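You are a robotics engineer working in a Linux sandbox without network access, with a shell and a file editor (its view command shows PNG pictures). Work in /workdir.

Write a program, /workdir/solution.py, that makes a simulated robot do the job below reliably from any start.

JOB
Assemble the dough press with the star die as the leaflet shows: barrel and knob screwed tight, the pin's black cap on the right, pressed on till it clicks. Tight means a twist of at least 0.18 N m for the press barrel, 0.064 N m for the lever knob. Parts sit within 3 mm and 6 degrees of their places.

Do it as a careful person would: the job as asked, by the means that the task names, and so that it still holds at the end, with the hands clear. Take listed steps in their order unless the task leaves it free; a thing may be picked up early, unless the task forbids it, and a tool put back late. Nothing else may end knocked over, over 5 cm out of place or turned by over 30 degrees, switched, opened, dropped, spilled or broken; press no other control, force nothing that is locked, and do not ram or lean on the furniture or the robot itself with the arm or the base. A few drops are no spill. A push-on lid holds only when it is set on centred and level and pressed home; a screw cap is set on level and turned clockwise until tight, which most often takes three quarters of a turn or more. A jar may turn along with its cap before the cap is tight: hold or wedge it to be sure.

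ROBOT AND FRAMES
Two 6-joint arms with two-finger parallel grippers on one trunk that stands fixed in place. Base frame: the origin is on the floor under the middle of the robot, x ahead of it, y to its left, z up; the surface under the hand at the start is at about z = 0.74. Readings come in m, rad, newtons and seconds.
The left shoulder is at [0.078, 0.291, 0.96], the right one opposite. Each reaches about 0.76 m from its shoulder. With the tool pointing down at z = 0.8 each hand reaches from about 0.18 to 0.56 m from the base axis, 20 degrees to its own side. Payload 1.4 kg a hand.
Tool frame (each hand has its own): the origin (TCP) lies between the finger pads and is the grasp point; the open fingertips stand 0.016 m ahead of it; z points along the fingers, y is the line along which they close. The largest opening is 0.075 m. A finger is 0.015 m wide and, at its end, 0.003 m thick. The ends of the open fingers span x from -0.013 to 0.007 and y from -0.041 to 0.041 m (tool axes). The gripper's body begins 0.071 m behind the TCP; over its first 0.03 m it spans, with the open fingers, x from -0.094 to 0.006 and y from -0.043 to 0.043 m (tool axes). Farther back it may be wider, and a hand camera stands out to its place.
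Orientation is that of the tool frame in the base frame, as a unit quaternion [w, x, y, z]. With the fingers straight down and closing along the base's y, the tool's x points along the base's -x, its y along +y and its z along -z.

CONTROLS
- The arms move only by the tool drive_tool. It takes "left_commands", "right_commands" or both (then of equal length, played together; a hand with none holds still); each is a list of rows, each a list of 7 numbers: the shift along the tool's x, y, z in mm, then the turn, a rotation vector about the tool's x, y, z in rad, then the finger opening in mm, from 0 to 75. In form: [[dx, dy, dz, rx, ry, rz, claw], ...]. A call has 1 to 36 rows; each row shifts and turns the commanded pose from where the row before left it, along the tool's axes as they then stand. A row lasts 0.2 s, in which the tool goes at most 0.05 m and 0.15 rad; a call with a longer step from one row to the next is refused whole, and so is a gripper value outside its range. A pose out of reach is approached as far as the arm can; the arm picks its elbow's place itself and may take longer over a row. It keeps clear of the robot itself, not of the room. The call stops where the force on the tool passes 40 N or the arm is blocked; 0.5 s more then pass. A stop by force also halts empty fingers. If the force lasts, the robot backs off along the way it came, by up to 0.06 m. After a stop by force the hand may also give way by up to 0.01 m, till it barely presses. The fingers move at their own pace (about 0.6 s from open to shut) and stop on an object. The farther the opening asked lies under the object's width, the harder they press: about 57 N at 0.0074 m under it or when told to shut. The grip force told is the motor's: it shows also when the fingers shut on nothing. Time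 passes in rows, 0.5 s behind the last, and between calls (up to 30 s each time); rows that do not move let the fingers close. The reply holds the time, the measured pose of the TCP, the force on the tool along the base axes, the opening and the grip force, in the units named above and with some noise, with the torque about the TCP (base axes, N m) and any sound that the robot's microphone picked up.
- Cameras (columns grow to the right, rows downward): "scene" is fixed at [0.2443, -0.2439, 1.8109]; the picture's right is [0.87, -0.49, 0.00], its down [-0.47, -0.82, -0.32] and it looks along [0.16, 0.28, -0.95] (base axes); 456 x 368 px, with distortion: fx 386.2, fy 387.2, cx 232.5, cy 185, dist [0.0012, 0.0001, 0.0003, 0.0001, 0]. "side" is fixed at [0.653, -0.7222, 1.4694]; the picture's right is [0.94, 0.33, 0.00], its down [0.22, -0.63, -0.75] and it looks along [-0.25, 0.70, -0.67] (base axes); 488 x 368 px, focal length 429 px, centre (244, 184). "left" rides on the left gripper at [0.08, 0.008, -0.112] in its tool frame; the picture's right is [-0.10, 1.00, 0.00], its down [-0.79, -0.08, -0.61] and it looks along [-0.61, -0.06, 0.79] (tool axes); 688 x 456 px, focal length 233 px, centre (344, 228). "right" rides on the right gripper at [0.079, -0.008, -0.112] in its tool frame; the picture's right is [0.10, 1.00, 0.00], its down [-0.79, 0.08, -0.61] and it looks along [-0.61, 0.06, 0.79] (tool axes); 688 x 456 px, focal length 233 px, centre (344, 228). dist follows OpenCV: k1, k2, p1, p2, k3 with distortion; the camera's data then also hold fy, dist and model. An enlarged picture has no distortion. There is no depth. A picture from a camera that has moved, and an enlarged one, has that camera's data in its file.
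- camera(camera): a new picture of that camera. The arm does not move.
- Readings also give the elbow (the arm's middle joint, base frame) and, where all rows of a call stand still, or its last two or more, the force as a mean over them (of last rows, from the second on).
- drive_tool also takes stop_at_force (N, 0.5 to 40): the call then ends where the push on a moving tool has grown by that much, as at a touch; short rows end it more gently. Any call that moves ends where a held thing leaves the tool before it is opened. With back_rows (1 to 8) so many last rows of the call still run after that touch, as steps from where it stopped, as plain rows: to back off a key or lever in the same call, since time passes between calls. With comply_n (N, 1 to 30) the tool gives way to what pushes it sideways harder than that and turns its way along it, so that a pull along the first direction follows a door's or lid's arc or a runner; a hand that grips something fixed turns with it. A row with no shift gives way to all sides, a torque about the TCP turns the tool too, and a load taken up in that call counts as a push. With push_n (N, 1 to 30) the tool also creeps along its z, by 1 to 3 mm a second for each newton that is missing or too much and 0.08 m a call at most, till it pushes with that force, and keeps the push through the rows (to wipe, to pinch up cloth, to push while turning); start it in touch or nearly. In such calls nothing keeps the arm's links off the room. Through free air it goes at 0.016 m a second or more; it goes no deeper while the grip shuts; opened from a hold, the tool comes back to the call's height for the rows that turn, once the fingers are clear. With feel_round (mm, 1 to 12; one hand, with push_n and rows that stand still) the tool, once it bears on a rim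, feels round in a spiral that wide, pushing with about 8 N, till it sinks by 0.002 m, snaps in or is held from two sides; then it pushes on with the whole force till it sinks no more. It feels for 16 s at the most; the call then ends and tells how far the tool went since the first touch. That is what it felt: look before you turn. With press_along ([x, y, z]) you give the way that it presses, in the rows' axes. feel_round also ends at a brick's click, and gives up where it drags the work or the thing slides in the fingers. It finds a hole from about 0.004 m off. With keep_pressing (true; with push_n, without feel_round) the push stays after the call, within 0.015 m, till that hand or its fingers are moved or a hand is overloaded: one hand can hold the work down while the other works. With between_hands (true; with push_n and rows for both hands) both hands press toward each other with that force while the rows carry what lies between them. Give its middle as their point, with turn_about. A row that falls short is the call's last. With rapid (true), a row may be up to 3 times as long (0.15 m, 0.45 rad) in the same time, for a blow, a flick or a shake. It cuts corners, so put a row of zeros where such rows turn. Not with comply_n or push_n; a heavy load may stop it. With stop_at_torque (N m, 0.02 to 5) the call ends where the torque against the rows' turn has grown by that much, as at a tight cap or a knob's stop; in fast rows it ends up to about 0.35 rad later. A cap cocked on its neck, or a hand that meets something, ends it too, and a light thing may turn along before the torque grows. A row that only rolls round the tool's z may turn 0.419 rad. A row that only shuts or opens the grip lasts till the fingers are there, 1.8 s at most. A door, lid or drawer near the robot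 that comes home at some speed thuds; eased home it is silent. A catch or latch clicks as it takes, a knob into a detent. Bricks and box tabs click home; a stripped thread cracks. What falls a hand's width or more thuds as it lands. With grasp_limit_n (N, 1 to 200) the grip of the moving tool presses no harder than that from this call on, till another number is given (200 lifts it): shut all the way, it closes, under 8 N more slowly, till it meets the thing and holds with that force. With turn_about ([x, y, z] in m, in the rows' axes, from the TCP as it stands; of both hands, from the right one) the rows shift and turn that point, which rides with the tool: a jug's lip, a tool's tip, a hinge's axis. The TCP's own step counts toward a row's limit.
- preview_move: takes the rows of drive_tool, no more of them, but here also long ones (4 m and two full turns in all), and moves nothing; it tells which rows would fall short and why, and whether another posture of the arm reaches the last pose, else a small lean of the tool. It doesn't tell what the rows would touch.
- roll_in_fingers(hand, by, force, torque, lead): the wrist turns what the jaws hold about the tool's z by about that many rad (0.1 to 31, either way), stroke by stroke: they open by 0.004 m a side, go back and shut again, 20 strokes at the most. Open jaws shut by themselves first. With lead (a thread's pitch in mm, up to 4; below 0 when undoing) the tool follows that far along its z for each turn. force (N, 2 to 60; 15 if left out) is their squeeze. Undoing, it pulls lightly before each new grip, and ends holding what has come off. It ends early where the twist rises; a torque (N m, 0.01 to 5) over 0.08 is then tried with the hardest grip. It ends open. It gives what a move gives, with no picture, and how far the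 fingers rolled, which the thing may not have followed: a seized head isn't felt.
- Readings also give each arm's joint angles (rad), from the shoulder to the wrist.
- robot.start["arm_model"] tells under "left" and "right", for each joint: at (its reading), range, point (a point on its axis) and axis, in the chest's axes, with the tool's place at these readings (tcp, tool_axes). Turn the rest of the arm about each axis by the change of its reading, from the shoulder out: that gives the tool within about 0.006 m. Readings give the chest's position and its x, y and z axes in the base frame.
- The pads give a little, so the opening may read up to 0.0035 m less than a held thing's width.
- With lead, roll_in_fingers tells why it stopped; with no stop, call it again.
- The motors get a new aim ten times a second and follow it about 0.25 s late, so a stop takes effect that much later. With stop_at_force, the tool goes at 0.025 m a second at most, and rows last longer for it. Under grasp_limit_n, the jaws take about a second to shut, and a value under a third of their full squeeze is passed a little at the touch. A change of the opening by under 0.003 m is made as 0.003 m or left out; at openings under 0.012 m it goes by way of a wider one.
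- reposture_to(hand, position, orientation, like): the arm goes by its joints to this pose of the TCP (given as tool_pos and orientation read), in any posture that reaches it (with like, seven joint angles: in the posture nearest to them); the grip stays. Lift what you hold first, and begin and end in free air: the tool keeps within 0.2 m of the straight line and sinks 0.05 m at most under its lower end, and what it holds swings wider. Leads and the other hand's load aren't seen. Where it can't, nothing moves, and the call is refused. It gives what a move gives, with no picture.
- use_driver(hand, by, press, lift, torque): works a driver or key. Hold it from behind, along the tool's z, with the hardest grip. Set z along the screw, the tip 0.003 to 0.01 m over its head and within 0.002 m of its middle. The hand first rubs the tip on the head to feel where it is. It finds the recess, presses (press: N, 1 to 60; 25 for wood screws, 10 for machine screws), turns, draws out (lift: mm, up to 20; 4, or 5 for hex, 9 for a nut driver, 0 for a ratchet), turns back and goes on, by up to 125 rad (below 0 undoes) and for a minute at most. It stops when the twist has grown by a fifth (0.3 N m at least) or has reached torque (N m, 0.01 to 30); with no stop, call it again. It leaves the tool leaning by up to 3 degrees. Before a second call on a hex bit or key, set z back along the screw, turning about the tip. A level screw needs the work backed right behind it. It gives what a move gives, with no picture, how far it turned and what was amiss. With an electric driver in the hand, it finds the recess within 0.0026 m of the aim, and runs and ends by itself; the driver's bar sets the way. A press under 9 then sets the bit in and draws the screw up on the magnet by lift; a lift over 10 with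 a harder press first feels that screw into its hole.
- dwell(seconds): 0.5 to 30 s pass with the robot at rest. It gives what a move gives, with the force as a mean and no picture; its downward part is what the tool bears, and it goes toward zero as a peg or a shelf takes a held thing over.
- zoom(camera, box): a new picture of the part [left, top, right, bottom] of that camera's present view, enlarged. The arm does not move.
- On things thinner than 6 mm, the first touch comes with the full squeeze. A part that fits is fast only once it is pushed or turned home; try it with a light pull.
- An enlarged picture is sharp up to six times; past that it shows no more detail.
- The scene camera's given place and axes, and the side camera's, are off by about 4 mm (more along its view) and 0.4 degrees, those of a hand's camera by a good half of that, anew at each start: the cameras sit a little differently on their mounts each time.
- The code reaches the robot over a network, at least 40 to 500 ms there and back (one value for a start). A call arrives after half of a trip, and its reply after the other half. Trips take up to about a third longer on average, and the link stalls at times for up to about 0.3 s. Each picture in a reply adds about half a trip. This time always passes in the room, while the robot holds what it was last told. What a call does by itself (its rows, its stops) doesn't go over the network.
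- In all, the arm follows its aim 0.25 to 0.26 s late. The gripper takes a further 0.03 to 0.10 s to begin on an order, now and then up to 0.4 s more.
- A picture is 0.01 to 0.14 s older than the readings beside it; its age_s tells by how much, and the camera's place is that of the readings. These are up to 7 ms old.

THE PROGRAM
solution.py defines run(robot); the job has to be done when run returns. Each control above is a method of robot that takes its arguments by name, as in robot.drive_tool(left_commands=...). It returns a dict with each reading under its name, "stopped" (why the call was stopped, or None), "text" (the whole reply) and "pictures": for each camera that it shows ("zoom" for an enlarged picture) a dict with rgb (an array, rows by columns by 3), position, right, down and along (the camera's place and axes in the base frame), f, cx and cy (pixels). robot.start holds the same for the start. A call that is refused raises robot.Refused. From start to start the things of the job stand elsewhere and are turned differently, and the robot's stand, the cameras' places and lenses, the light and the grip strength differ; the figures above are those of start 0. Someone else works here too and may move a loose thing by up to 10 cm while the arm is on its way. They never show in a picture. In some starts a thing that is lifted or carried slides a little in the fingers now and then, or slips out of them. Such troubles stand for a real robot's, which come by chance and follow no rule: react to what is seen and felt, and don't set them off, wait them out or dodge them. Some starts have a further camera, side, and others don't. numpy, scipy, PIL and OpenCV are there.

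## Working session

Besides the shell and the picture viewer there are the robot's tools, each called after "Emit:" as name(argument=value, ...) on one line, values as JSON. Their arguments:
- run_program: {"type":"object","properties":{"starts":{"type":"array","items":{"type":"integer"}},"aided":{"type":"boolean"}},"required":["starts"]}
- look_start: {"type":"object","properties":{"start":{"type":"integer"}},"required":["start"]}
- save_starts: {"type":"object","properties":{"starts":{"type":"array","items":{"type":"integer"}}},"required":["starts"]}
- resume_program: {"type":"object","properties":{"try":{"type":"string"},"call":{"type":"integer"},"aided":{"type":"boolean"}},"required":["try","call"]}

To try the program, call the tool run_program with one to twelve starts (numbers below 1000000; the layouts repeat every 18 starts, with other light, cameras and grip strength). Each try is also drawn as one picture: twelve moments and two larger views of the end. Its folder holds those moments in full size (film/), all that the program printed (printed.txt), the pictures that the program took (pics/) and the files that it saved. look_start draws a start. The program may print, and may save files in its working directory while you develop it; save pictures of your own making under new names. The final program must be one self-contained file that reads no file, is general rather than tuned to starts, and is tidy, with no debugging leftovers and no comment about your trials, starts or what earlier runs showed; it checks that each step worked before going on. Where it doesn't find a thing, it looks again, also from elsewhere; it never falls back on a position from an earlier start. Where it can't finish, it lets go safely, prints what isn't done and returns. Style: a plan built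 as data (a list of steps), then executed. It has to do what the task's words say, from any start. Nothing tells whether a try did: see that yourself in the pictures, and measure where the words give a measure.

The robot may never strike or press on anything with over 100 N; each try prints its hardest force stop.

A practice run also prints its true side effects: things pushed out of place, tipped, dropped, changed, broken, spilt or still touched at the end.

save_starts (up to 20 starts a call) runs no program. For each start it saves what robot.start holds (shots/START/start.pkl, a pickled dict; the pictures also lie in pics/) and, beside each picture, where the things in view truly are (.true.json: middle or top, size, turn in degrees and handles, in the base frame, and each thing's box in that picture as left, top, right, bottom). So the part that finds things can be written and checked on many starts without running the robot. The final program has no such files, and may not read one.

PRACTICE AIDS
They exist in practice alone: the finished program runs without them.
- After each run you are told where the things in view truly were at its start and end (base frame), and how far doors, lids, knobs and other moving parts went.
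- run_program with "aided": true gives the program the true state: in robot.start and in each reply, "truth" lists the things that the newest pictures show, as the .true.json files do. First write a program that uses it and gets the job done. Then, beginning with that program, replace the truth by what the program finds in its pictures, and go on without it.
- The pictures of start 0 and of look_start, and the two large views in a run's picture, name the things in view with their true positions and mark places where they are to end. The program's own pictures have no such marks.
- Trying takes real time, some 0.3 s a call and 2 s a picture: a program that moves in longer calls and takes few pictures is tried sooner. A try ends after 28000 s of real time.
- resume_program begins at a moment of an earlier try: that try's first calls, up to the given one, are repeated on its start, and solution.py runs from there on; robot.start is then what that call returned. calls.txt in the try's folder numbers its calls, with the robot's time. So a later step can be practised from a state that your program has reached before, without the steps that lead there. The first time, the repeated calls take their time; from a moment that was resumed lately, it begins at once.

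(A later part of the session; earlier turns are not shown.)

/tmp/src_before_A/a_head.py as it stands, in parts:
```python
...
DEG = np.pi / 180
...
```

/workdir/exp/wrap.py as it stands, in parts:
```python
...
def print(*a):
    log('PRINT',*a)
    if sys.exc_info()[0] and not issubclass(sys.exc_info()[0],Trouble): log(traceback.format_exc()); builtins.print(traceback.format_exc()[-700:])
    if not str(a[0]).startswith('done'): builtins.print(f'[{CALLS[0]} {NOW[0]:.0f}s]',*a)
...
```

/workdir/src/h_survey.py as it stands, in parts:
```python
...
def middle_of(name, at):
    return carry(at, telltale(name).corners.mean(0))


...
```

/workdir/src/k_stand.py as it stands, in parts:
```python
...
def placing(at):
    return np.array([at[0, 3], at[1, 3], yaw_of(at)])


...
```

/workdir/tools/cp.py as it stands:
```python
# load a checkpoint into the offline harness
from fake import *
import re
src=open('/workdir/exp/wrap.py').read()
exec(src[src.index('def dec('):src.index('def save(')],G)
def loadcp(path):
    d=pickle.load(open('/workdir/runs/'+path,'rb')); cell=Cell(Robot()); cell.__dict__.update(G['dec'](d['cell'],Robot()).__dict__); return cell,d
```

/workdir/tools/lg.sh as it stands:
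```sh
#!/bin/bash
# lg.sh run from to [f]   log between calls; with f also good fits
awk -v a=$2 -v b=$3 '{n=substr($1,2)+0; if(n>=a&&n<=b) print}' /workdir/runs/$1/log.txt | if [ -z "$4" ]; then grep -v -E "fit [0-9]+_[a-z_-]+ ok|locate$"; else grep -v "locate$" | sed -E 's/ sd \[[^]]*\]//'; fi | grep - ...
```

```bash
cd /workdir; tools/lg.sh 047_start70 173 650 | grep -v " fit " | head -120
```

```text
[173 290s] STEP 2 find the parts cpu 24
[173 290s] STEP 3 set the stand where both hands reach it cpu 24
[175 290s] plan_haul die -> <die right hold 3 mark 0.64 rest (array([410., -300., 740.]), 0)> 
[186 308s] pick <die right hold 3 mark 0.64 rest (array([410., -300., 740.]), 0)> 
[195 322s] put_down <die right hold 3 mark 0.64 rest (array([410., -300., 740.]), 0)> 
[211 351s] carry_stand left .. .. 
[226 382s] carry_stand right .. .. 
[227 382s] STEP 4 slide the dish under the shelf cpu 35
[228 382s] plan_haul dish .. -> <dish left hold 9 mark 0.67 rest None> 
[240 402s] pick <dish left hold 9 mark 0.67 rest None> 
[249 415s] slide left 2.00 off [1.4 2.6 3.]
[249 415s] bottom left 1.50 -> .. 
[254 419s] inspect dish left .. -> (left, [-0.1 -56.1 0.6 0.2 0.1 0.]) 
[264 439s] nudge dish 5.50 -> left 
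[266 439s] inspect dish left .. -> (left, [0.1 2.2 0.3 -0. -0.1 0.]) 
[266 439s] STEP 5 lay the star die on the neck cpu 39
[267 439s] plan_haul die .. -> <die right hold 6 mark 0.75 rest None> 
[277 452s] pick <die right hold 6 mark 0.75 rest None> 
[287 468s] slide right off [-0.2 0.6 2.2]
[287 468s] enter right 8 6.50 -> [490. -19.5 818.3 0. 0.2 -99.2] 
[288 470s] slide right 2.00 off [-0.7 -0. 3.3]
[288 470s] bottom right 3.00 -> .. 
[293 474s] inspect die right .. -> (right, [-0. 0.9 0. 0. 0. 0.]) 
[293 474s] STEP 6 set the barrel on the neck cpu 41
[294 474s] plan_haul barrel .. -> <barrel right hold 37 mark 0.42 rest (array([377., -312., 768.]), 93)> 
[297 482s] TROUBLE the barrel is not where it was see_loose<close_on<pick<fetch<drop_in
[297 482s] PRINT trouble with 'set the barrel on the neck': the barrel is not where it was
[305 495s] survey .. 
[306 495s] STEP 6 set the barrel on the neck cpu 47
[315 510s] examine barrel 
[315 510s] plan_haul barrel .. 
[315 510s] TROUBLE no way to take the barrel fetch<drop_in
[315 510s] PRINT trouble with 'set the barrel on the neck': no way to take the barrel
[320 517s] survey .. 
[320 517s] plan_haul barrel .. 
[320 517s] plan_haul barrel .. 
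[320 517s] plan_haul barrel .. 
[320 517s] plan_haul barrel .. 
[320 517s] plan_haul barrel .. 
[320 517s] plan_haul barrel .. 
[320 517s] plan_haul barrel .. 
[321 517s] plan_haul barrel .. 
[321 517s] plan_haul barrel .. -> <barrel right hold 41 mark 0.11 rest (array([378., 210., 768.]), 93)> 
[321 517s] plan_haul barrel .. -> <barrel right hold 39 mark 0.09 rest (array([375., -300., 768.]), 93)> 
[321 517s] plan_haul barrel .. -> <barrel right hold 41 mark 0.02 rest (array([378., 210., 768.]), 93)> 
[321 517s] plan_haul barrel .. 
[321 517s] plan_haul barrel .. 
[321 517s] plan_haul barrel .. 
[321 517s] plan_haul barrel .. 
[321 517s] plan_haul barrel .. -> <barrel right hold 41 mark 0.06 rest (array([378., 210., 768.]), 93)> 
[322 517s] plan_haul piston -> <piston right hold 1 mark 0.60 rest (array([410., -300., 740.]), 0)> 
[332 554s] pick <piston right hold 1 mark 0.60 rest (array([410., -300., 740.]), 0)> 
[342 570s] put_down <piston right hold 1 mark 0.60 rest (array([410., -300., 740.]), 0)> 
[343 570s] plan_haul barrel .. 
[343 570s] plan_haul barrel .. 
[343 570s] plan_haul barrel .. -> <barrel right hold 41 mark 0.05 rest (array([378., 210., 768.]), 93)> 
[343 570s] plan_haul barrel .. 
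[343 570s] plan_haul barrel .. 
[343 570s] plan_haul barrel .. 
[343 570s] plan_haul barrel .. 
[343 570s] plan_haul barrel .. 
[343 570s] plan_haul barrel .. 
[343 570s] plan_haul barrel .. 
[343 570s] plan_haul barrel .. 
[343 570s] plan_haul barrel .. -> <barrel right hold 40 mark 0.08 rest (array([330., -105., 768.]), 93)> 
[343 570s] plan_haul barrel .. -> <barrel left hold 23 mark 0.15 rest None> 
[343 570s] plan_haul barrel .. -> <barrel left hold 23 mark 0.17 rest None> 
[356 606s] carry_stand left .. .. 
[357 606s] plan_haul barrel .. 
[357 606s] plan_haul barrel .. 
[357 606s] plan_haul barrel .. -> <barrel right hold 41 mark 0.08 rest (array([378., 210., 768.]), 93)> 
[357 606s] plan_haul barrel .. 
[357 606s] plan_haul barrel .. 
[357 606s] plan_haul barrel .. 
[357 606s] plan_haul barrel .. 
[357 606s] plan_haul barrel .. 
[357 606s] plan_haul barrel .. 
[357 606s] plan_haul barrel .. 
[357 606s] plan_haul barrel .. 
[357 606s] plan_haul barrel .. -> <barrel right hold 41 mark 0.08 rest (array([378., 210., 768.]), 93)> 
[357 606s] plan_haul barrel .. -> <barrel left hold 23 mark 0.14 rest None> 
[357 606s] plan_haul barrel .. -> <barrel left hold 23 mark 0.19 rest None> 
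[370 645s] carry_stand right .. .. 
[371 645s] plan_haul barrel .. 
[371 645s] plan_haul barrel .. 
[371 645s] plan_haul barrel .. -> <barrel right hold 41 mark 0.05 rest (array([378., 210., 768.]), 93)> 
[371 645s] plan_haul barrel .. 
[371 645s] plan_haul barrel .. 
[371 645s] plan_haul barrel .. 
[371 645s] plan_haul barrel .. 
[371 645s] plan_haul barrel .. 
[371 645s] plan_haul barrel .. 
[371 645s] plan_haul barrel .. 
[371 645s] plan_haul barrel .. 
[371 645s] plan_haul barrel .. -> <barrel right hold 41 mark 0.10 rest (array([378., 210., 768.]), 93)> 
[371 645s] plan_haul barrel .. -> <barrel left hold 23 mark 0.14 rest None> 
[371 645s] plan_haul barrel .. -> <barrel left hold 23 mark 0.17 rest None> 
[382 675s] carry_stand right .. .. 
[383 675s] plan_haul barrel .. 
[383 675s] plan_haul barrel .. 
[383 675s] plan_haul barrel .. -> <barrel right hold 41 mark 0.06 rest (array([378., 210., 768.]), 93)> 
[383 675s] plan_haul barrel .. 
[383 675s] plan_haul barrel .. 
[383 675s] plan_haul barrel .. 
[383 675s] plan_haul barrel .. 
[383 675s] plan_haul barrel .. 
[383 675s] plan_haul barrel .. 
[383 675s] plan_haul barrel .. 
[383 675s] plan_haul barrel .. 
[383 675s] plan_haul barrel .. -> <barrel right hold 40 mark 0.10 rest (array([330., -105., 768.]), 93)> 
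[383 675s] plan_haul barrel .. -> <barrel left hold 23 mark 0.14 rest None> 
[383 675s] plan_haul barrel .. -> <barrel left hold 23 mark 0.16 rest None> 
[394 707s] carry_stand right .. .. 
[395 707s] plan_haul barrel .. 
[395 707s] plan_haul barrel .. 
[395 707s] plan_haul barrel .. -> <barrel right hold 41 mark 0.08 rest (array([378., 210., 768.]), 93)> 
[395 707s] plan_haul barrel .. 
[395 707s] plan_haul barrel .. 
[395 707s] plan_haul barrel .. 
[395 707s] plan_haul barrel .. 
```

```bash
cd /workdir; cat src/i_grips.py
```

```text
# ---------------------------------------------------------------- how the parts are held

ROLLS = turns(EZ, np.arange(24) * -15 * DEG)
HOVER = 45.0
ACROSS = [sign * tilt for tilt in range(45, 136, 15) for sign in (1, -1)]


def holds(width, point, depth, tilts, liked=25, headings=(0,), leans=(0,), dislike=0.0):
    """Ways to hold a part: the middle of the pads, depth along the fingers, meets a point of it."""
    return [(shift(*point) @ down(heading * DEG, tilt * DEG, lean * DEG) @ shift(2.5, 0, -depth), width,
             dislike + (0.15 if liked is None else 0.003 * abs(tilt - liked)))
            for tilt, heading, lean in itertools.product(tilts, headings, leans)]


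class Handling:
    """The ways to hold a part; those of makeshift only serve to shift it on the table.

    The fingers open wider than the part by spare on the table, and by play at the stand.
    """

    def __init__(self, ways, makeshift=(), squeeze=30.0, lift=HOVER, spare=26.0, play=12.0, rolls=ROLLS):
        self.holds, self.widths, self.dislike = map(np.array, zip(*ways, *makeshift))
        self.proper = np.arange(len(self.holds)) < len(ways)
        self.squeeze, self.lift, self.rolls = squeeze, lift, rolls
        self.wide, self.slack = min(self.widths[0] + spare, OPEN), self.widths[0] + play


HANDLING = {
    "dish": Handling(holds(54, (0, 0, 14), 6, range(0, 51, 10))
                     + holds(54, (0, 0, 15), 9, range(0, 51, 10), dislike=0.08), squeeze=25.0),
    "die": Handling([way for tilt in range(0, 46, 5) for way in holds(43, (0, 0, 11 + 0.06 * tilt), 12, [tilt], liked=15)]),
    "barrel": Handling(holds(49.5, (0, 0, 50), 4, range(-60, 141, 10))
                       + holds(49.5, (0, 0, 46), 11, range(-60, 141, 10), dislike=0.05), spare=15.0),
    "piston": Handling(holds(24, (0, 0, 67.5), 8, range(0, 101, 10)), holds(35, (0, 0, 25), 9, ACROSS, liked=None), spare=30.0),
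    "lever": Handling([way for y in (0, 20, -20) for way in
                       holds(16, (0, y, 11.5), 9, range(-20, 41, 10), headings=(90, -90), dislike=0.006 * abs(y))],
                      holds(8, STUD + 6 * EZ, 12, (15, 30), headings=range(0, 360, 30), dislike=0.25)
                      + holds(8, STUD + 11.5 * EZ, 12, (45, 50, 55, 60, 75, 90, 105), headings=(0, 180), dislike=0.1)
                      + [(shift(z=11) @ turn(EY, side * DEG) @ hold, width, dislike) for side in (90, -90) for hold, width, dislike in
                         holds(22, (0, 0, 1), 10, range(-15, 46, 15), headings=(90, -90))
                         + holds(22, (0, 0, 4.5), 11, range(0, 46, 15), headings=(90, -90), leans=(17, -17), dislike=0.3)],
                      squeeze=45.0, rolls=ROLLS[:1]),
    "pin": Handling(holds(22, (0, 0, 63), 10, [*range(0, 56, 5), 65, 75, 85]),
                    holds(22, (0, 0, 62), 11, ACROSS, liked=None), squeeze=60.0, lift=60.0, play=22.0),
    "cap": Handling(holds(22, (0, 0, 11), 10, range(0, 46, 5)) + holds(22, (0, 0, 10), 12, range(60, 91, 10)),
                    holds(22, (0, 0, 9), 12, ACROSS, liked=None) + holds(22, (0, 0, 7), 12, (-132, -140, -150, 150), liked=None)
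                    + holds(18, (0, 0, 9), 12, [0], liked=None, leans=(90, -90), dislike=0.1), squeeze=60.0),
    "knob": Handling(holds(34, (0, 0, 18), 8, range(0, 61, 10), liked=15),
                     holds(34, (0, 0, 17), 9, range(70, 351, 10), liked=None)
                     + holds(33, (0, 0, 16.6), 9, [0], liked=None, leans=(90, -90), dislike=0.1), spare=20.0),
    "stand": Handling(holds(35.6, (0, 79.4, 158), 2, range(-45, 76, 15), liked=0, headings=(0, 180))
                      + holds(40.6, (0, 76, 176), 2, range(-45, 76, 15), liked=0, headings=(90, -90), dislike=0.1)
                      + holds(35.6, (0, 79.4, 125), 3, range(45, 91, 15), liked=45, headings=(0, 180), dislike=0.25),
                      squeeze=60.0, lift=55.0, rolls=ROLLS[:1]),
    "post": Handling([way for z in (105, 120, 135) for way in
                      holds(35.6, (0, 79.4, z), 3, range(20, 101, 10), liked=55, headings=(180,))],
                     squeeze=40.0, spare=22.0, rolls=ROLLS[:1]),
    "press": Handling([(shift(z=70) @ down(0, tilt * DEG) @ shift(-5.5, 0, -16), 0, 0.003 * tilt) for tilt in range(10, 51, 10)]),
    "nudge": Handling([(shift(0, -2.3, 10) @ down(90 * DEG, tilt * DEG) @ turn(EZ, roll * DEG) @ shift(z=-16), 0,
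                        0.003 * abs(tilt - 40)) for tilt in range(25, 66, 10) for roll in (90, -90)], rolls=ROLLS[:1]),
}

# How the parts are let go on the table, the surest way first. Those that lean then drop into the nearest rest.
PUT_DOWN_AS = {name: [UPRIGHT] for name in SEATS} | {
    "barrel": RESTS["barrel"], "piston": RESTS["piston"], "lever": [UPRIGHT, *TOPPLED["lever"]], "pin": RESTS["pin"][1:],
    "cap": [resting("cap", tilt) for tilt in (0, 90, 110)], "knob": [resting("knob", tilt) for tilt in (0, 15, 90, 42)]}
PROPPED = {"pin": [resting("pin", 60)]}


def comfort(*postures):
    """A mark for a set of postures: positive if all of them keep clear of the joints' ends."""
    room = np.min([joint_room(joints) for joints in postures], 0)
    bent = np.nan_to_num(np.abs(postures[0][..., 4:]) @ [0.06, 0.04])
    return np.where(room > 0.07, 0.5 + np.minimum(room, 0.35) - bent, 0.0)


def backed(tools, back, straddling=True):
    """Tool poses that stand back by a vector; fingers that straddle a thing do not shift along the line on which they close."""
    out, closing = tools.copy(), tools[..., :3, 1]
    out[..., :3, 3] += back - straddling * (closing * back).sum(-1, keepdims=True) * closing
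    return out


def rate_stances(cell, arm, tools, back, gap, without=(), tries=24):
    """Marks for tool poses (holds by rolls) that are reached along a line from back; 0 where one cannot be."""
    flat = tools.reshape(-1, 4, 4)
    postures = [arm.joints_for(backed(flat, back * share, gap > 0)) for share in (0, 0.4, 1)]
    marks = comfort(*postures) * (carry_balls(flat, HAND_BALLS) @ [0, 0, 1, -1] > TABLE_Z).all(1)
    rank = np.argsort(np.argsort(-marks.reshape(tools.shape[:2]), 1), 1).ravel()
    marks[rank >= tries] = 0
    for joints in postures:
        left = np.flatnonzero(marks > 0)
        if len(left):
            around, above = cell.clearance(arm, joints[left], gap, without=without, later=True)
            marks[left] = np.where((around > 2) & (above > 1), marks[left] - 0.012 * np.maximum(12 - around, 0) / 2, 0)
    return marks.reshape(tools.shape[:2])


LANDMARKS = np.array([(0, 79, z) for z in range(30, 191, 20)] + list(itertools.product((-31, 31), (-38, 12), [66]))
                     + list(itertools.product((-55, 55), (-107, 0, 107), [20])), float)


def sight_of_stand(cell, arm, tools):
    """A factor on the marks of tool poses, which is less than 1 where little of the stand is before the hand's camera."""
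    local = carry(np.linalg.inv(tools.reshape(-1, 4, 4) @ arm.mount) @ cell.stand, LANDMARKS)
    seen = (np.abs(local[..., :2]) < arm.field * local[..., 2:]).all(2).sum(1)
    return np.minimum(0.65 + 0.07 * seen, 1).reshape(tools.shape[:-2])


class Stances:
    """For a part at a pose, the best tool pose and its mark for each arm and hold.

    The tool must also be able to turn the part clockwise by sweep steps. After troubles, the marks vary by chance.
    """

    def __init__(self, cell, name, at, back, gap, without=(), tries=24, sweep=0, hand=None, watching=False):
        handling, self.at, self.gap = HANDLING[name], at, gap
        tools = at @ handling.rolls[None] @ handling.holds[:, None]
        marks = np.array([rate_stances(cell, arm, tools, back, gap, without, tries)
                          if hand in (None, arm.hand) and arm.part in (None, name) else np.zeros(tools.shape[:2])
                          for arm in cell.arms.values()])
        marks = np.min([np.roll(marks, -i, 2) for i in range(sweep + 1)], 0)
        marks *= 1 - 0.05 * min(cell.troubles, 4) * cell.random.random(marks.shape)
        if watching:
            marks *= [sight_of_stand(cell, arm, tools) for arm in cell.arms.values()]
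        self.marks = np.where(marks.max(2) > 0, marks.max(2) - handling.dislike, 0)
        self.tools = tools[np.arange(len(tools)), marks.argmax(2)]


def pick_stances(cell, name):
    """The stances for taking a loose part; the fingers open less where there is no other way."""
    handling = HANDLING[name]
    for gap in (handling.wide, handling.widths.max() + 9):
        stances = Stances(cell, name, cell.loose[name], handling.lift * EZ, gap)
        if stances.marks.max() > 0:
            break
    return stances


def stances_at_stand(cell, name, at, back, gap, **options):
    """The stances for a pose and a way back from it that are given in the stand's frame."""
    return Stances(cell, name, cell.stand @ at, cell.stand[:3, :3] @ back, gap, watching=True, **options)


def best_stance(cell, purpose, name, at, back, gap, **options):
    """The best arm for work at a pose in the stand's frame, and its tool pose relative to that one."""
    def plan():
        stances = stances_at_stand(cell, name, at, back, gap, **options)
        index = np.unravel_index(stances.marks.argmax(), stances.marks.shape)
        if stances.marks[index] <= 0:
            return None
        return list(cell.arms.values())[index[0]], invert(stances.at) @ stances.tools[index]

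    return planned(purpose, plan)


def in_the_way(cell, name):
    """What a part that is put down has to keep clear of, the way of the dish into the stand included."""
    lane = Body([Block("white", (-45, 45), (-170, -100), (0, 60))], cell.stand)
    return cell.bodies([name]) + cell.clutter + cell.reserved + [cell.backdrop, ROOM] + [lane] * ("dish" not in cell.mounted)


def free_spots(cell, name, radius):
    """Places where a part can be put down for a new grip: one near each arm and one between them."""
    grid = np.array(list(itertools.product(range(290, 561, 15), range(-330, 331, 15), [TABLE_Z + 12])), float)
    room = np.min([thing.gaps(points_as_balls(grid, radius + 25.0)) for thing in in_the_way(cell, name)], 0)
    room = np.minimum(room, on_grid(cell.inland, grid) - radius - 40)
    reach = np.array([np.hypot(grid[:, 0] - 60, grid[:, 1] - 300 * side) for side in SIDES.values()])
    strains = [np.abs(reach[0] - 350), np.abs(reach[1] - 350), reach.max(0) - 350]
    return [grid[np.argmax(np.minimum(room, 20) + 10 * np.minimum(room + 12, 0) - 0.25 * strain), :2] for strain in strains]


def resting_places(cell, name, rests):
    """The stances at poses in which a part can be put down, each with the marks for taking it up again there."""
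    radius = {"lever": 60, "barrel": 35, "pin": 35, "piston": 30}.get(name, 22)
    things, places = in_the_way(cell, name), []
    for (x, y), rest in itertools.product(free_spots(cell, name, radius), rests):
        settled = nearest_rest(name, rest)
        for yaw in [0] if is_round(name, rest) else np.arange(0, 360, 30 if name in ("cap", "knob") else 20) * DEG:
            spot = on_table(x, y, yaw)
            if min(thing.gaps(Body(SHAPES[name], spot @ rest).balls()).min() for thing in things) > 10:
                stances = [Stances(cell, name, spot @ at, HOVER * EZ, HANDLING[name].wide, [name], tries=2)
                           for at in ([rest] if np.allclose(rest, settled) else [rest, settled])]
                place = stances[0]
                place.settled, place.onward = spot @ settled, stances[-1].marks
                place.trust = 0.75 if name == "barrel" or rest is rests[0] else 0.6
                places.append(place)
    return places


class Haul:
    """One arm's way with a part: the hold, the tool poses at both ends, and where it rests if this is not yet its seat."""

    def __init__(self, cell, name, start, end, marks, rest=None):
        index = np.unravel_index(marks.argmax(), marks.shape)
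        self.name, self.arm, self.hold, self.mark = name, list(cell.arms.values())[index[0]], index[1], marks.max()
        self.start, self.gap = (start.tools[index], start.gap) if start else (None, None)
        self.end, self.rest = end.tools[index], rest


def plan_haul(cell, name, seat=None, rests=None):
    """The next haul that brings a part to the stances at its seat, by way of up to two rests; with no seat, to any rest."""
    handling, holder = HANDLING[name], cell.holder(name)
    if holder:
        start, first = None, np.outer([arm is holder for arm in cell.arms.values()], np.arange(len(handling.holds)) == holder.hold)
    elif name in cell.loose:
        start = pick_stances(cell, name)
        first = start.marks
    else:
        raise Trouble(f"the {name} is lost")
    hauls, onward = [], seat.marks * handling.proper if seat else np.ones(first.shape)
    if first.max() <= 0 or onward.max() <= 0:
        return None
    if seat:
        hauls.append(Haul(cell, name, start, seat, np.minimum(first, onward) * (0.1 if holder and is_askew(holder) else 1)))
        if hauls[0].mark > 0.4:
            return hauls[0]
    rests = resting_places(cell, name, rests or PUT_DOWN_AS[name])
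    for _ in range(2 if seat else 1):
        through = [np.minimum(rest.marks, np.minimum(rest.onward, onward).max()) * rest.trust for rest in rests]
        hauls += [Haul(cell, name, start, rest, np.minimum(first, marks), rest) for rest, marks in zip(rests, through)]
        onward = np.max(through + [onward], 0)
    return max((haul for haul in hauls if haul.mark > 0), key=lambda haul: haul.mark, default=None)


def is_askew(arm):
    """Whether a held part has slid far from its hold."""
    hold = HANDLING[arm.part].holds[arm.hold]
    grip = invert(arm.load.at)
    if arm.part == "lever":
        return np.linalg.norm(step_between(hold, grip) * [1, 1, 1, 30, 30, 30]) > 10
    return abs(grip[2, 3] - hold[2, 3]) > 7 or angle_between(grip[2, :3], hold[2, :3]) > 18 * DEG
```

```bash
cd /workdir; tools/lg.sh 047_start70 173 650 | grep -v " fit " | grep -v -E "plan_haul barrel \.\. $" | awk 'NR>18' | grep -v -E "mark 0\.(0|1)" | head -70; cat > tools/t50.py <<'EOF'
from cp import *
np.set_printoptions(precision=1,suppress=True,linewidth=200)
for n in ('cp_293','tp_315','tp_457','tp_473','cp_516','tp_576','cp_586'):
    cell,d=loadcp(f'047_start70/{n}.pkl')
    print(n,'stand',placing(cell.stand)*[1,1,1/DEG],{k:(middle_of(k,v).round(),round(np.degrees(np.arctan2(v[1,2],v[0,2])))) for k,v in cell.loose.items() if k in('barrel','piston','block')})
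EOF
tools/py t50.py
```

```text
[287 468s] slide right off [-0.2 0.6 2.2]
[287 468s] enter right 8 6.50 -> [490. -19.5 818.3 0. 0.2 -99.2] 
[288 470s] slide right 2.00 off [-0.7 -0. 3.3]
[288 470s] bottom right 3.00 -> .. 
[293 474s] inspect die right .. -> (right, [-0. 0.9 0. 0. 0. 0.]) 
[293 474s] STEP 6 set the barrel on the neck cpu 41
[294 474s] plan_haul barrel .. -> <barrel right hold 37 mark 0.42 rest (array([377., -312., 768.]), 93)> 
[297 482s] TROUBLE the barrel is not where it was see_loose<close_on<pick<fetch<drop_in
[297 482s] PRINT trouble with 'set the barrel on the neck': the barrel is not where it was
[305 495s] survey .. 
[306 495s] STEP 6 set the barrel on the neck cpu 47
[315 510s] examine barrel 
[315 510s] TROUBLE no way to take the barrel fetch<drop_in
[315 510s] PRINT trouble with 'set the barrel on the neck': no way to take the barrel
[320 517s] survey .. 
[322 517s] plan_haul piston -> <piston right hold 1 mark 0.60 rest (array([410., -300., 740.]), 0)> 
[332 554s] pick <piston right hold 1 mark 0.60 rest (array([410., -300., 740.]), 0)> 
[342 570s] put_down <piston right hold 1 mark 0.60 rest (array([410., -300., 740.]), 0)> 
[356 606s] carry_stand left .. .. 
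[370 645s] carry_stand right .. .. 
[382 675s] carry_stand right .. .. 
[394 707s] carry_stand right .. .. 
[406 738s] carry_stand right .. .. 
[418 768s] carry_stand right .. .. 
[432 802s] carry_stand right .. .. 
[445 834s] carry_stand right .. .. 
[457 866s] carry_stand right .. .. 
[457 866s] TROUBLE the stand does not get to a good place place_stand<make_room<recover
[457 866s] PRINT trouble with 'set the barrel on the neck': the stand does not get to a good place
[463 876s] survey .. 
[464 876s] STEP 6 set the barrel on the neck cpu 223
[473 890s] examine barrel 
[473 890s] TROUBLE no way to take the barrel fetch<drop_in
[473 890s] PRINT trouble with 'set the barrel on the neck': no way to take the barrel
[478 898s] survey .. 
[490 936s] carry_stand right .. .. 
[502 967s] carry_stand right .. .. 
[515 1000s] carry_stand right .. .. 
[516 1000s] make_room .. 
[516 1000s] STEP 6 set the barrel on the neck cpu 285
[525 1014s] examine barrel 
[540 1047s] LAG right off 2 [3. 2. 43. -34. -2. 4.] [[-1.0, -7.0, 12.0, -12.0, 2.0, -3.0], [3.0, 14.0, 9.0, 4.0, 6.0, 5.0]] glide
[546 1053s] TROUBLE the barrel is not where it was see_loose<put_down<fetch<drop_in
[561 1071s] survey .. 
[562 1078s] LAG left off 4 [9. -9. -6. 42. -21. -14.] [[14.0, -9.0, -13.0, 17.0, -5.0, -12.0], [4.0, 17.0, 10.0, 7.0, 5.0, 2.0]] travel
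[572 1104s] examine barrel 
[572 1104s] plan_haul barrel .. -> <barrel left hold 13 mark 0.51 rest None> 
[576 1114s] TROUBLE the barrel is not where it was see_loose<close_on<pick<fetch<drop_in
[576 1114s] PRINT trouble with 'set the barrel on the neck': the barrel is not where it was
[584 1125s] survey .. 
[586 1125s] STEP 6 set the barrel on the neck cpu 300
[601 1141s] survey .. 
[611 1171s] LAG right off 3 [6. -10. 39. -41. -1. 6.] [[-1.0, -8.0, 14.0, -14.0, 3.0, -2.0], [3.0, 13.0, 11.0, 6.0, 6.0, 5.0]] travel
[612 1171s] examine barrel 
[612 1171s] plan_haul barrel .. -> <barrel left hold 13 mark 0.55 rest None> 
[624 1192s] pick <barrel left hold 13 mark 0.55 rest None> 
[638 1214s] slide left off [-0.7 -1.2 -4.7]
[638 1214s] enter left 12.20 7.00 -> [432.1 12.7 820.4 -0.3 0.1 -105.2] 
[639 1216s] slide left 2.00 off [-0.5 -0.4 0.7]
[639 1216s] bottom left 3.00 -> .. 
[644 1220s] inspect barrel left .. -> (left, [-0.2 0.1 6.6 0. -0.1 -0.]) 
[644 1220s] STEP 7 screw the barrel tight cpu 306
[644 1220s] stroke_plan barrel -> (left, [2.9 -2.9 52.2 -151.2 62.6 40.5], 2.36) 
[646 1225s] see_threaded left barrel -> ([432.3 13.3 821.4 -0.5 0.1 -105.7], 6.24) 
cp_293 stand [496.8 -19.4 -99. ] {'block': (array([409., 135., 762.]), 0), 'barrel': (array([ 621., -151.,  766.]), 106), 'piston': (array([349.,  45., 778.]), 0)}
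tp_315 stand [496.8 -19.4 -99. ] {'block': (array([409., 135., 762.]), 0), 'piston': (array([349.,  45., 778.]), 0), 'barrel': (array([653., -67., 766.]), 88)}
tp_457 stand [ 464.7    1.9 -101.2] {'block': (array([409., 135., 762.]), 0), 'barrel': (array([653., -67., 766.]), 88), 'piston': (array([ 410., -299.,  778.]), 0)}
tp_473 stand [ 464.7    1.9 -101.2] {'block': (array([409., 135., 762.]), 0), 'barrel': (array([653., -67., 766.]), 88), 'piston': (array([ 410., -299.,  778.]), 0)}
cp_516 stand [ 438.6   11.2 -105.1] {'block': (array([409., 135., 762.]), 0), 'barrel': (array([653., -67., 766.]), 88), 'piston': (array([ 410., -299.,  778.]), 0)}
tp_576 stand [ 439.2   11.7 -105. ] {'block': (array([409., 135., 762.]), 0), 'piston': (array([ 410., -299.,  778.]), 0)}
cp_586 stand [ 439.2   11.7 -105. ] {'block': (array([409., 135., 762.]), 0), 'piston': (array([ 410., -299.,  778.]), 0)}
```

```bash
cd /workdir; tools/lg.sh 047_start70 526 602 f | grep -v -E "stand|plan_haul barrel \.\. $" | cut -c1-150 | head -70; ls runs/047_start70/pics | awk -F_ '$1>=540 && $1<=612' | grep png | tr '\n' ' '
```

```text
[527 1021s] fit 0339_barrel ok sup 0.85 cov 0.82 n 373 f 462 moved [3.7 1. 1.3 -0.5 -0.2 0.1] sight
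[532 1028s] fit 0340_barrel ok sup 0.69 cov 0.78 n 333 f 433 moved [2.1 -0.4 -0.2 -0. -0.2 0.1] sight
[535 1031s] fit 0341_barrel ok sup 0.71 cov 0.79 n 378 f 499 moved [1.1 0.8 -0.2 0. -0.3 0.] see_load
[535 1031s] pick <barrel right hold 41 mark 0.09 rest (array([378., 210., 768.]), 93)> 
[538 1044s] fit 0342_barrel ok sup 0.81 cov 0.73 n 365 f 480 moved [0. -0. -0. -0.1 0.1 0.] see_load
[540 1047s] LAG right off 2 [3. 2. 43. -34. -2. 4.] [[-1.0, -7.0, 12.0, -12.0, 2.0, -3.0], [3.0, 14.0, 9.0, 4.0, 6.0, 5.0]] glide
[545 1053s] fit 0343_barrel BAD sup 0.38 cov 0.80 n 381 f 481 moved [-1.5 7.4 8.4 6.8 -0. 0.3] sight
[546 1053s] fit 0344_barrel BAD sup 0.39 cov 0.79 n 327 f 413 moved [-1.4 7.4 8.5 6.8 0. 0.3] sight
[546 1053s] TROUBLE the barrel is not where it was see_loose<put_down<fetch<drop_in
[546 1053s] put_down <barrel right hold 41 mark 0.09 rest (array([378., 210., 768.]), 93)> 
[561 1071s] survey .. 
[562 1078s] LAG left off 4 [9. -9. -6. 42. -21. -14.] [[14.0, -9.0, -13.0, 17.0, -5.0, -12.0], [4.0, 17.0, 10.0, 7.0, 5.0, 2.0]] travel
[563 1078s] fit 0367_barrel BAD sup 0.28 cov 0.69 n 427 f 699 moved [0.6 5.4 -10.6 1.1 -0. 0.1] rate_poses
[563 1078s] fit 0368_barrel BAD sup 0.08 cov 0.55 n 255 f 699 moved [3.3 -1.4 0. -0. -0. 0.] rate_poses
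[563 1078s] fit 0369_barrel BAD sup 0.29 cov 0.69 n 426 f 699 moved [0. 0.4 -0.3 0.8 0. 0.] rate_poses
[563 1078s] fit 0370_barrel BAD sup 0.35 cov 0.66 n 428 f 699 moved [-0. 1.2 0.7 0.7 0. 0.] rate_poses
[563 1078s] fit 0371_barrel BAD sup 0.07 cov 0.53 n 258 f 699 moved [-1.1 -1.9 0. 0. 0. 0.] rate_poses
[566 1085s] fit 0372_barrel ok sup 0.45 cov 0.77 n 373 f 668 moved [0.3 -0.3 -6.5 4.1 -0. 0.2] rate_poses
[566 1085s] fit 0373_barrel BAD sup 0.11 cov 0.62 n 371 f 668 moved [1.2 1.6 0. 0. 0. -0.] rate_poses
[566 1085s] fit 0374_barrel BAD sup 0.29 cov 0.79 n 384 f 668 moved [-0.1 1.4 2.6 1.1 0. 0.1] rate_poses
[566 1085s] fit 0375_barrel BAD sup 0.41 cov 0.77 n 373 f 668 moved [-0. 2.5 0.6 3.1 0. 0.2] rate_poses
[566 1085s] fit 0376_barrel BAD sup 0.07 cov 0.60 n 409 f 668 moved [2.1 -0.9 0. 0. 0. 0.] rate_poses
[569 1094s] fit 0377_barrel BAD sup 0.34 cov 0.84 n 390 f 668 moved [-0.2 -0.2 3.1 -0.2 0. -0.] rate_poses
[569 1094s] fit 0378_barrel BAD sup 0.08 cov 0.67 n 390 f 668 moved [0.7 0.3 0. -0. -0. 0.] rate_poses
[569 1094s] fit 0379_barrel BAD sup 0.30 cov 0.82 n 366 f 668 moved [-0.1 2.3 1.3 0.3 -0. 0.] rate_poses
[569 1094s] fit 0380_barrel BAD sup 0.34 cov 0.84 n 390 f 668 moved [0. -0.2 -0. -0.2 -0. -0.] rate_poses
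[569 1094s] fit 0381_barrel BAD sup 0.06 cov 0.64 n 419 f 668 moved [-0.5 -0.9 0. -0. -0. -0.] rate_poses
[572 1104s] fit 0382_barrel BAD sup 0.27 cov 0.71 n 358 f 699 moved [0.3 7.2 -5.2 2.9 -0. 0.2] rate_poses
[572 1104s] fit 0383_barrel BAD sup 0.11 cov 0.55 n 341 f 699 moved [2. 1. 0. -0. -0. 0.] rate_poses
[572 1104s] fit 0384_barrel BAD sup 0.22 cov 0.74 n 323 f 699 moved [-0.2 0.3 3.6 0.9 -0. 0.] rate_poses
[572 1104s] fit 0385_barrel BAD sup 0.27 cov 0.71 n 355 f 699 moved [0.1 1.8 -1.6 1.8 0. 0.1] rate_poses
[572 1104s] fit 0386_barrel BAD sup 0.11 cov 0.52 n 371 f 699 moved [-0.1 0.4 0. -0. -0. -0.] rate_poses
[572 1104s] examine barrel 
[572 1104s] plan_haul barrel .. -> <barrel left hold 13 mark 0.51 rest None> 
[575 1114s] fit 0387_barrel BAD sup 0.36 cov 0.95 n 265 f 671 moved [0.5 1.2 2.1 4.1 -0. 0.2] sight
[576 1114s] fit 0388_barrel BAD sup 0.39 cov 0.95 n 200 f 511 moved [-0.4 0.9 1.7 3.7 -0.1 0.2] sight
[576 1114s] TROUBLE the barrel is not where it was see_loose<close_on<pick<fetch<drop_in
[576 1114s] PRINT trouble with 'set the barrel on the neck': the barrel is not where it was
[584 1125s] survey .. 
[586 1125s] STEP 6 set the barrel on the neck cpu 300
[601 1141s] survey .. 
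540_zoom.png 541_scene.png 543_zoom.png 547_zoom.png 553_zoom.png 554_scene.png 555_scene.png 557_zoom.png 559_zoom.png 561_zoom.png 563_zoom.png 565_zoom.png 570_zoom.png 573_zoom.png 576_zoom.png 583_zoom.png 584_zoom.png 585_scene.png 587_scene.png 588_zoom.png 589_zoom.png 591_left.png 593_scene.png 594_zoom.png 596_right.png 597_zoom.png 599_scene.png 601_zoom.png 604_zoom.png 607_zoom.png 610_zoom.png 
```

```bash
cd /workdir; tools/py fv.py 047_start70 3 0.65 342 343 369 374 387 388; cat src/d_parts.py | sed -n 1,143p
```

```text
# ---------------------------------------------------------------- the parts and the hand

# The stand's frame lies under the middle of its base, with y toward the post and x to the leaflet's right.
BASE_TOP, NECK_TOP, SLOT_FLOOR, POST_TOP = 19.6, 83.9, 168.5, 194.0
BASE_HALF = np.array([55, 107.5])
NECK_Y, POST_Y, POST_HALF, SLOT_HALF, SLOT_END = -7.8, (61.6, 97.2), 20.3, 8.45, 89.8
PIVOT, PIN_SHAFT = np.array([0, 77.8, 179.5]), 54.2
STUD = np.array([0, -69.8, 22.0])

# Each loose part has its frame under the middle of its foot, with z along its axis.
SHAPES = {
    "stand": [Block("wood", (-55, 55), (-107.5, 107.5), (2.7, BASE_TOP), 2.0),
              Block("wood", (-20.1, 20.1), POST_Y, (BASE_TOP, SLOT_FLOOR), 1.2),
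              Block("wood", (-POST_HALF, -SLOT_HALF), POST_Y, (SLOT_FLOOR, POST_TOP), 0.8),
              Block("wood", (SLOT_HALF, POST_HALF), POST_Y, (SLOT_FLOOR, POST_TOP), 0.8),
              Block("wood", (-SLOT_HALF, SLOT_HALF), (SLOT_END, POST_Y[1]), (SLOT_FLOOR, POST_TOP)),
              Block("white", (-30.9, 30.9), (-38.6, POST_Y[0]), (60, 71.9)),
              Turned("white", [(14.8, 71.9), (21.9, 71.9), (21.9, 83), (16.5, NECK_TOP), (14.8, 82.4)], shift(y=NECK_Y), (2, 4)),
              Block("white", (28.5, 35.5), (-39.5, 26.5), (BASE_TOP, 25.6), plain=True),
              Block("white", (-35.5, -28.5), (-39.5, 26.5), (BASE_TOP, 25.6), plain=True),
              Block("white", (-28.5, 28.5), (20.3, 26.5), (BASE_TOP, 25.6), plain=True)],
    "dish": [Turned("rust", [(0, 0), (26.8, 0), (27, 21.4), (24.9, 21.4), (24.9, 2.5), (0, 2.5)], rims=(1, 2, 3))],
    "die": [Turned("yellow", [(0, 0), (14.4, 0), (14.4, 6), (21.5, 6), (21.5, 14), (20.5, 15), (0, 15)], rims=(3, 4, 5))],
    "barrel": [Turned("blue", [(22.8, 0), (27, 0), (27, 22), (24.6, 25), (24.6, 69.7), (18, 69.7), (18, 20), (22.8, 20)],
                      rims=(0, 1, 4, 5))],
    "piston": [Turned("white", [(0, 0), (16, 0), (17.4, 1.5), (17.4, 42), (12.1, 42), (12.1, 72), (9, 75), (0, 75)],
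                      rims=(1, 2, 3, 5, 6))],
    "lever": [Block("green", (-7.95, 7.95), (-84, 84), (0, STUD[2]), 0.9),
              Turned("steel", [(0, 0), (3.9, 0), (3.9, 10.7), (0, 10.7)], shift(*STUD), (2,))],
    "pin": [Turned("steel", [(0, -0.3), (2.45, -0.3), (4, 1.2), (4, PIN_SHAFT), (0, PIN_SHAFT)], rims=(1, 2)),
            Turned("orange", [(0, PIN_SHAFT), (9.85, PIN_SHAFT), (10.85, PIN_SHAFT + 1), (10.85, 68.1), (8.9, 70), (0, 70)],
                   rims=(1, 2, 3, 4))],
    "cap": [Turned("black", [(0, 0), (9.8, 0), (10.8, 1), (10.8, 16.1), (9, 18.1), (0, 18.1)], rims=(1, 2, 3, 4))],
    "knob": [Turned("red", [(0, 0), (8.8, 0), (14.7, 5.4), (17.1, 12.3), (17.1, 21.3), (14.9, 28.2), (9.2, 33.3), (0, 33.3)],
                    smooth=True)],
    "block": [Block("wood", (-22, 22), (-22, 22), (0, 44.7), 1.0)],
}
SHAPES["noodle die"] = [Turned("purple", SHAPES["die"][0].profile, rims=(3, 4, 5))]


def resting(name, degrees):
    """The pose of a part that is tilted about its y and touches a level surface, with its middle over the origin."""
    tilt = turn(EY, degrees * DEG)
    points = carry(tilt, np.concatenate([shape.section for shape in SHAPES[name]]))
    return shift(-carry(tilt, telltale(name).corners.mean(0))[0], 0, -points[:, 2].min()) @ tilt


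def telltale(name):
    """The shape by whose paint a thing is sought."""
    return SHAPES[name][-1 if name == "pin" else 0]


# How the things rest when they are laid out, in the order in which they are sought, and how they may after a fall.
UPRIGHT, REVERSED, IN_BLOCK = np.eye(4), turn(EZ, np.pi), shift(z=5)
RESTS = {"stand": [UPRIGHT], "pin": [IN_BLOCK, resting("pin", 82.6)], "block": [UPRIGHT], "dish": [UPRIGHT], "die": [UPRIGHT],
         "barrel": [UPRIGHT, resting("barrel", 93)], "piston": [UPRIGHT, resting("piston", 90)], "lever": [UPRIGHT],
         "cap": [UPRIGHT], "knob": [UPRIGHT], "noodle die": [UPRIGHT]}
TOPPLED = {name: [resting(name, tilt) for tilt in tilts] for name, tilts in
           {"barrel": [180], "lever": [90, -90], "cap": [90, 180], "knob": [42, 71, 90, 109, 138, 180]}.items()}


def nearest_rest(name, at):
    return max(RESTS[name] + TOPPLED.get(name, []), key=lambda rest: rest[2, :3] @ at[2, :3])


def is_round(name, at):
    """Whether a thing at this pose looks the same from all sides."""
    return isinstance(SHAPES[name][0], Turned) and abs(at[2, 2]) > 0.99


def showing(name, at):
    """A loose thing without the piece of it that is sunk in its block."""
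    return Body(SHAPES[name][1:] if name == "pin" and at[2, 2] > 0.9 else SHAPES[name], at)


# Where each part ends, in the stand's frame.
SEATS = {
    "dish": shift(0, -7, BASE_TOP),
    "die": shift(0, NECK_Y, NECK_TOP - 6),
    "barrel": shift(0, NECK_Y, 74.2),
    "piston": shift(0, NECK_Y, NECK_TOP + 9),
    "lever": shift(0, SLOT_END - 84, SLOT_FLOOR),
    "pin": shift(*PIVOT) @ turn(EY, -90 * DEG) @ shift(z=POST_HALF - PIN_SHAFT),
    "cap": shift(*PIVOT) @ turn(EY, 90 * DEG) @ shift(z=POST_HALF),
    "knob": shift(0, SLOT_END - 84, SLOT_FLOOR) @ shift(*STUD),
}

# How far each part may be off its seat once it is in: shifts (mm) and turns (degrees) in its own frame.
PLAY = {"dish": ((2, 4, 0.3), (0.5, 0.5, 0)), "die": ((0.7, 0.7, 2), (2, 2, 0)), "barrel": ((0.7, 0.7, 2), (1.5, 1.5, 0)),
        "piston": ((0.7, 0.7, 4), (1, 1, 0)), "lever": ((0.5, 2.5, 0.4), (0.7, 0.5, 2)), "pin": ((0.5, 0.5, 3), (1, 1, 0)),
        "cap": ((0.5, 0.5, 3), (1, 1, 0)), "knob": ((0.6, 0.6, 2), (1, 1, 0))}
STEPS_OUT = {"dish": -12 * EY, "lever": -8 * EY, "pin": 12 * EZ}

# Sections of a finger: z, its x from and to, and its thickness at these two edges.
FINGER = np.array([(16, -6.5, 5.5, 3, 3), (-19, -40, 6, 6, 14), (-43, -86, 6, 10, 26), (-66, -92, 6, 14, 33)], float)
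HAND_BALLS = np.array([(x, y, -80, 18) for x in (-82, -57, -32, -7) for y in (-34, -11, 11, 34)]
                      + [(-75, y, -95, 22) for y in (-14, 14)] + [(-44, 0, z, 38) for z in (-110, -140, -170)]
                      + [(x, 0, -122, 14) for x in (5, 25, 45, 65)] + [(88, 0, -123, 27)], float)


def finger_section(z):
    low, high, thin, thick = [np.interp(-z, -FINGER[:, 0], column) for column in FINGER[:, 1:].T]
    return np.array([(low, 0, z), (high, 0, z), (high, thick, z), (low, thin, z)])


def finger_skin():
    points = []
    for z in (16, 10, 4, -3, -11, -21, -33, -45, -56, -66):
        corners = finger_section(z)
        for a, b in zip(corners, np.roll(corners, -1, 0)):
            points += list(np.linspace(a, b, 1 + int(np.linalg.norm(b - a) / (11 - z / 8)), endpoint=False))
    return np.array(points)


FINGER_SKIN = finger_skin()


def hand_balls(gap):
    """Balls that cover the hand, in the tool frame, with its fingers this far apart."""
    skin = np.c_[FINGER_SKIN + [0, gap / 2, 0], np.clip(-FINGER_SKIN[:, 2] / 20, 0, 3)]
    return np.r_[skin, skin * [1, -1, 1, 1], HAND_BALLS]


def hand_shapes(gap):
    """The hand as far as it hides things from its own camera."""
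    pieces = [np.r_[finger_section(a), finger_section(b)] + [0, gap / 2, 0] for a, b in zip(FINGER[:, 0], FINGER[1:, 0])]
    return ([Convex("hand", piece * [1, sign, 1]) for sign in (-1, 1) for piece in pieces]
            + [Block("hand", (-96, 8), (-48, 48), (-101, -64), plain=True)])


def link_balls(frames):
    """Balls that cover the links, for a stack of joint frames."""
    local = [(1, [(0, 0, z, 48) for z in (130, 200, 264)]), (2, [(x, 0, 55, 50) for x in (50, 115, 180, 245)]),
             (3, [(40, 0, 40, 48), (74, 0, 65, 48), (74, 0, 0, 45)])]
    return np.concatenate([carry_balls(frames[i], np.array(balls, float)) for i, balls in local], -2)


# The robot's own plate and pole with the margin that it keeps from them, and the wall with its door on the left.
ROOM = Body([Block("hand", (-60, 167), (-410, 410), (820, 917)), Block("hand", (-55, 55), (-55, 55), (897, 1500)),
             Block("white", (-400, 1000), (468, 600), (0, 1800)), Block("white", (-400, 200), (395, 600), (995, 1050))],
            np.eye(4))
```

View /workdir/view/a.png

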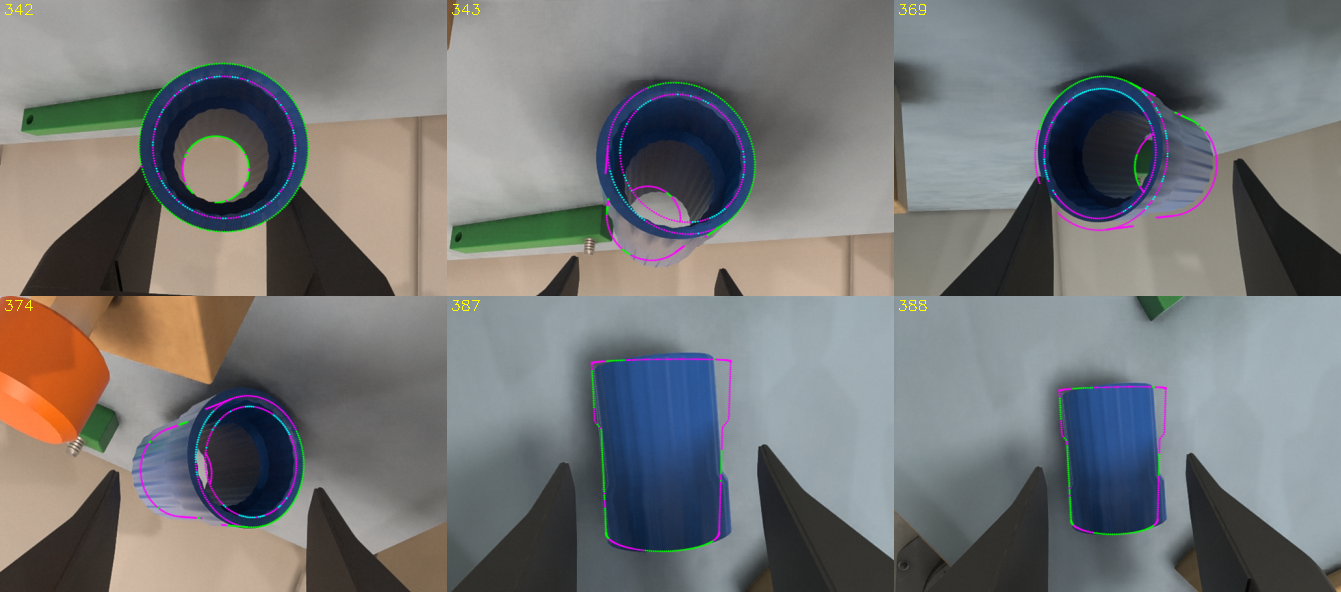

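```bash
cd /workdir; for s in 68 69 70 71 72 73 74 65; do echo "== $s"; grep -E "inspect (die|barrel|cap|pin|knob|piston|lever|dish)|stroke " runs/047_start$s/log.txt | sed -E 's/ +/ /g' | grep -v stroke_plan | awk '/stroke/{ if ($0 ~ /True/) print; next} /inspect die/{print}' | cut -c1-140; done; cat runs/047_start68/printed.txt | tail -5; ls runs/047_start68 | grep -v pkl
```

```text
== 68
[269 439s] stroke left 2.36 .. 0.07 -> (1.33, True) T [ 0.16 0. -0.08] angle 76
[279 451s] stroke left 2.36 .. 0.04 -> (0.01, True) T [-0.07 -0.16 -0.04] angle 1
[804 1241s] stroke left 1.83 .. 0.07 -> (0.88, True) T [-0.02 -0.01 0.01] angle 51
[813 1252s] stroke left 1.83 .. 0.04 -> (0.02, True) T [ 0.02 -0.01 0.03] angle 1
== 69
[242 372s] stroke left 2.09 .. 0.07 -> (0.04, True) T [-0.03 -0.23 -0.08] angle 2
[250 380s] stroke left 2.09 .. 0.04 -> (0.02, True) T [-0.04 -0.1 -0.01] angle 1
[664 1020s] stroke left 1.83 .. 0.07 -> (0.87, True) T [ 0.01 0.06 -0.04] angle 50
[673 1031s] stroke left 1.83 .. 0.04 -> (0.03, True) T [-0.01 -0.01 0.02] angle 2
== 70
[696 1324s] stroke left 2.36 .. 0.07 -> (0.67, True) T [ 0.01 -0.16 -0.15] angle 38
[707 1337s] stroke left 2.36 .. 0.04 -> (0.03, True) T [-0.07 -0.05 0.06] angle 1
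[1076 1922s] stroke left 2.09 .. 0.07 -> (0.11, True) T [-0.02 0.04 -0.05] angle 6
[1085 1932s] stroke left 2.09 .. 0.04 -> (0.03, True) T [ 0.01 0.07 -0.01] angle 2
== 71
[238 418s] stroke left 2.36 .. 0.07 -> (0.66, True) T [-0.01 0. -0.15] angle 38
[247 431s] stroke left 2.36 .. 0.04 -> (0.16, True) T [0.11 0.05 0.14] angle 9
[656 1170s] stroke left 2.09 .. 0.07 -> (0.20, True) T [ 0.01 -0.01 0.04] angle 12
[664 1180s] stroke left 2.09 .. 0.04 -> (0.01, True) T [0.02 0.04 0.01] angle 1
== 72
[257 397s] stroke left 2.36 .. 0.07 -> (0.76, True) T [-0.16 -0.15 0. ] angle 44
[267 409s] stroke left 2.36 .. 0.04 -> (0.04, True) T [ 0.16 0.11 -0.02] angle 2
[653 1014s] stroke left 2.09 .. 0.07 -> (0.04, True) T [ 0. 0.03 -0.01] angle 2
[664 1025s] stroke left 2.09 .. 0.04 -> (0.02, True) T [ 0.03 0.02 -0.02] angle 1
== 73
[234 449s] stroke left 2.09 .. 0.07 -> (2.04, True) T [-0.03 -0.29 0.01] angle 117
[245 467s] stroke left 2.09 .. 0.04 -> (0.00, True) T [-0.12 -0.17 0.04] angle 0
[625 1180s] stroke left 2.09 .. 0.07 -> (1.98, True) T [-0.02 0.03 -0.04] angle 114
[633 1193s] stroke left 2.09 .. 0.04 -> (0.02, True) T [ 0.01 0.01 -0.01] angle 1
== 74
[243 459s] stroke left 2.09 .. 0.04 -> (0.03, True) T [ 0.05 -0.19 -0.14] angle 2
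[674 1256s] stroke left 1.83 .. 0.07 -> (0.97, True) T [ 0.01 0.03 -0.01] angle 55
[683 1269s] stroke left 1.83 .. 0.04 -> (0.03, True) T [ 0. 0.01 -0.04] angle 1
== 65
[242 365s] stroke left 2.36 .. 0.07 -> (0.62, True) T [ 0.05 -0.14 -0.15] angle 35
[254 381s] stroke left 2.36 .. 0.04 -> (0.19, True) T [0.19 0.08 0.11] angle 11
[663 1011s] stroke left 2.09 .. 0.07 -> (0.23, True) T [ 0.06 0.01 -0.02] angle 13
[672 1021s] stroke left 2.09 .. 0.04 -> (0.18, True) T [ 0.03 -0.01 -0.01] angle 10
[285 458s] trouble with 'put the piston in the barrel': the piston is not where it was
[354 555s] trouble with 'lay the lever in the slot': the lever lies the other way round
[471 708s] trouble with 'press the cap on from the right till it clicks': the cap is not where it was
[495 754s] trouble with 'press the cap on from the right till it clicks': the cap is not where it was
end 848 1295s cpu 89
calls.txt
film
film.png
fits
log.txt
moves.txt
pics
printed.txt
solution.py
```

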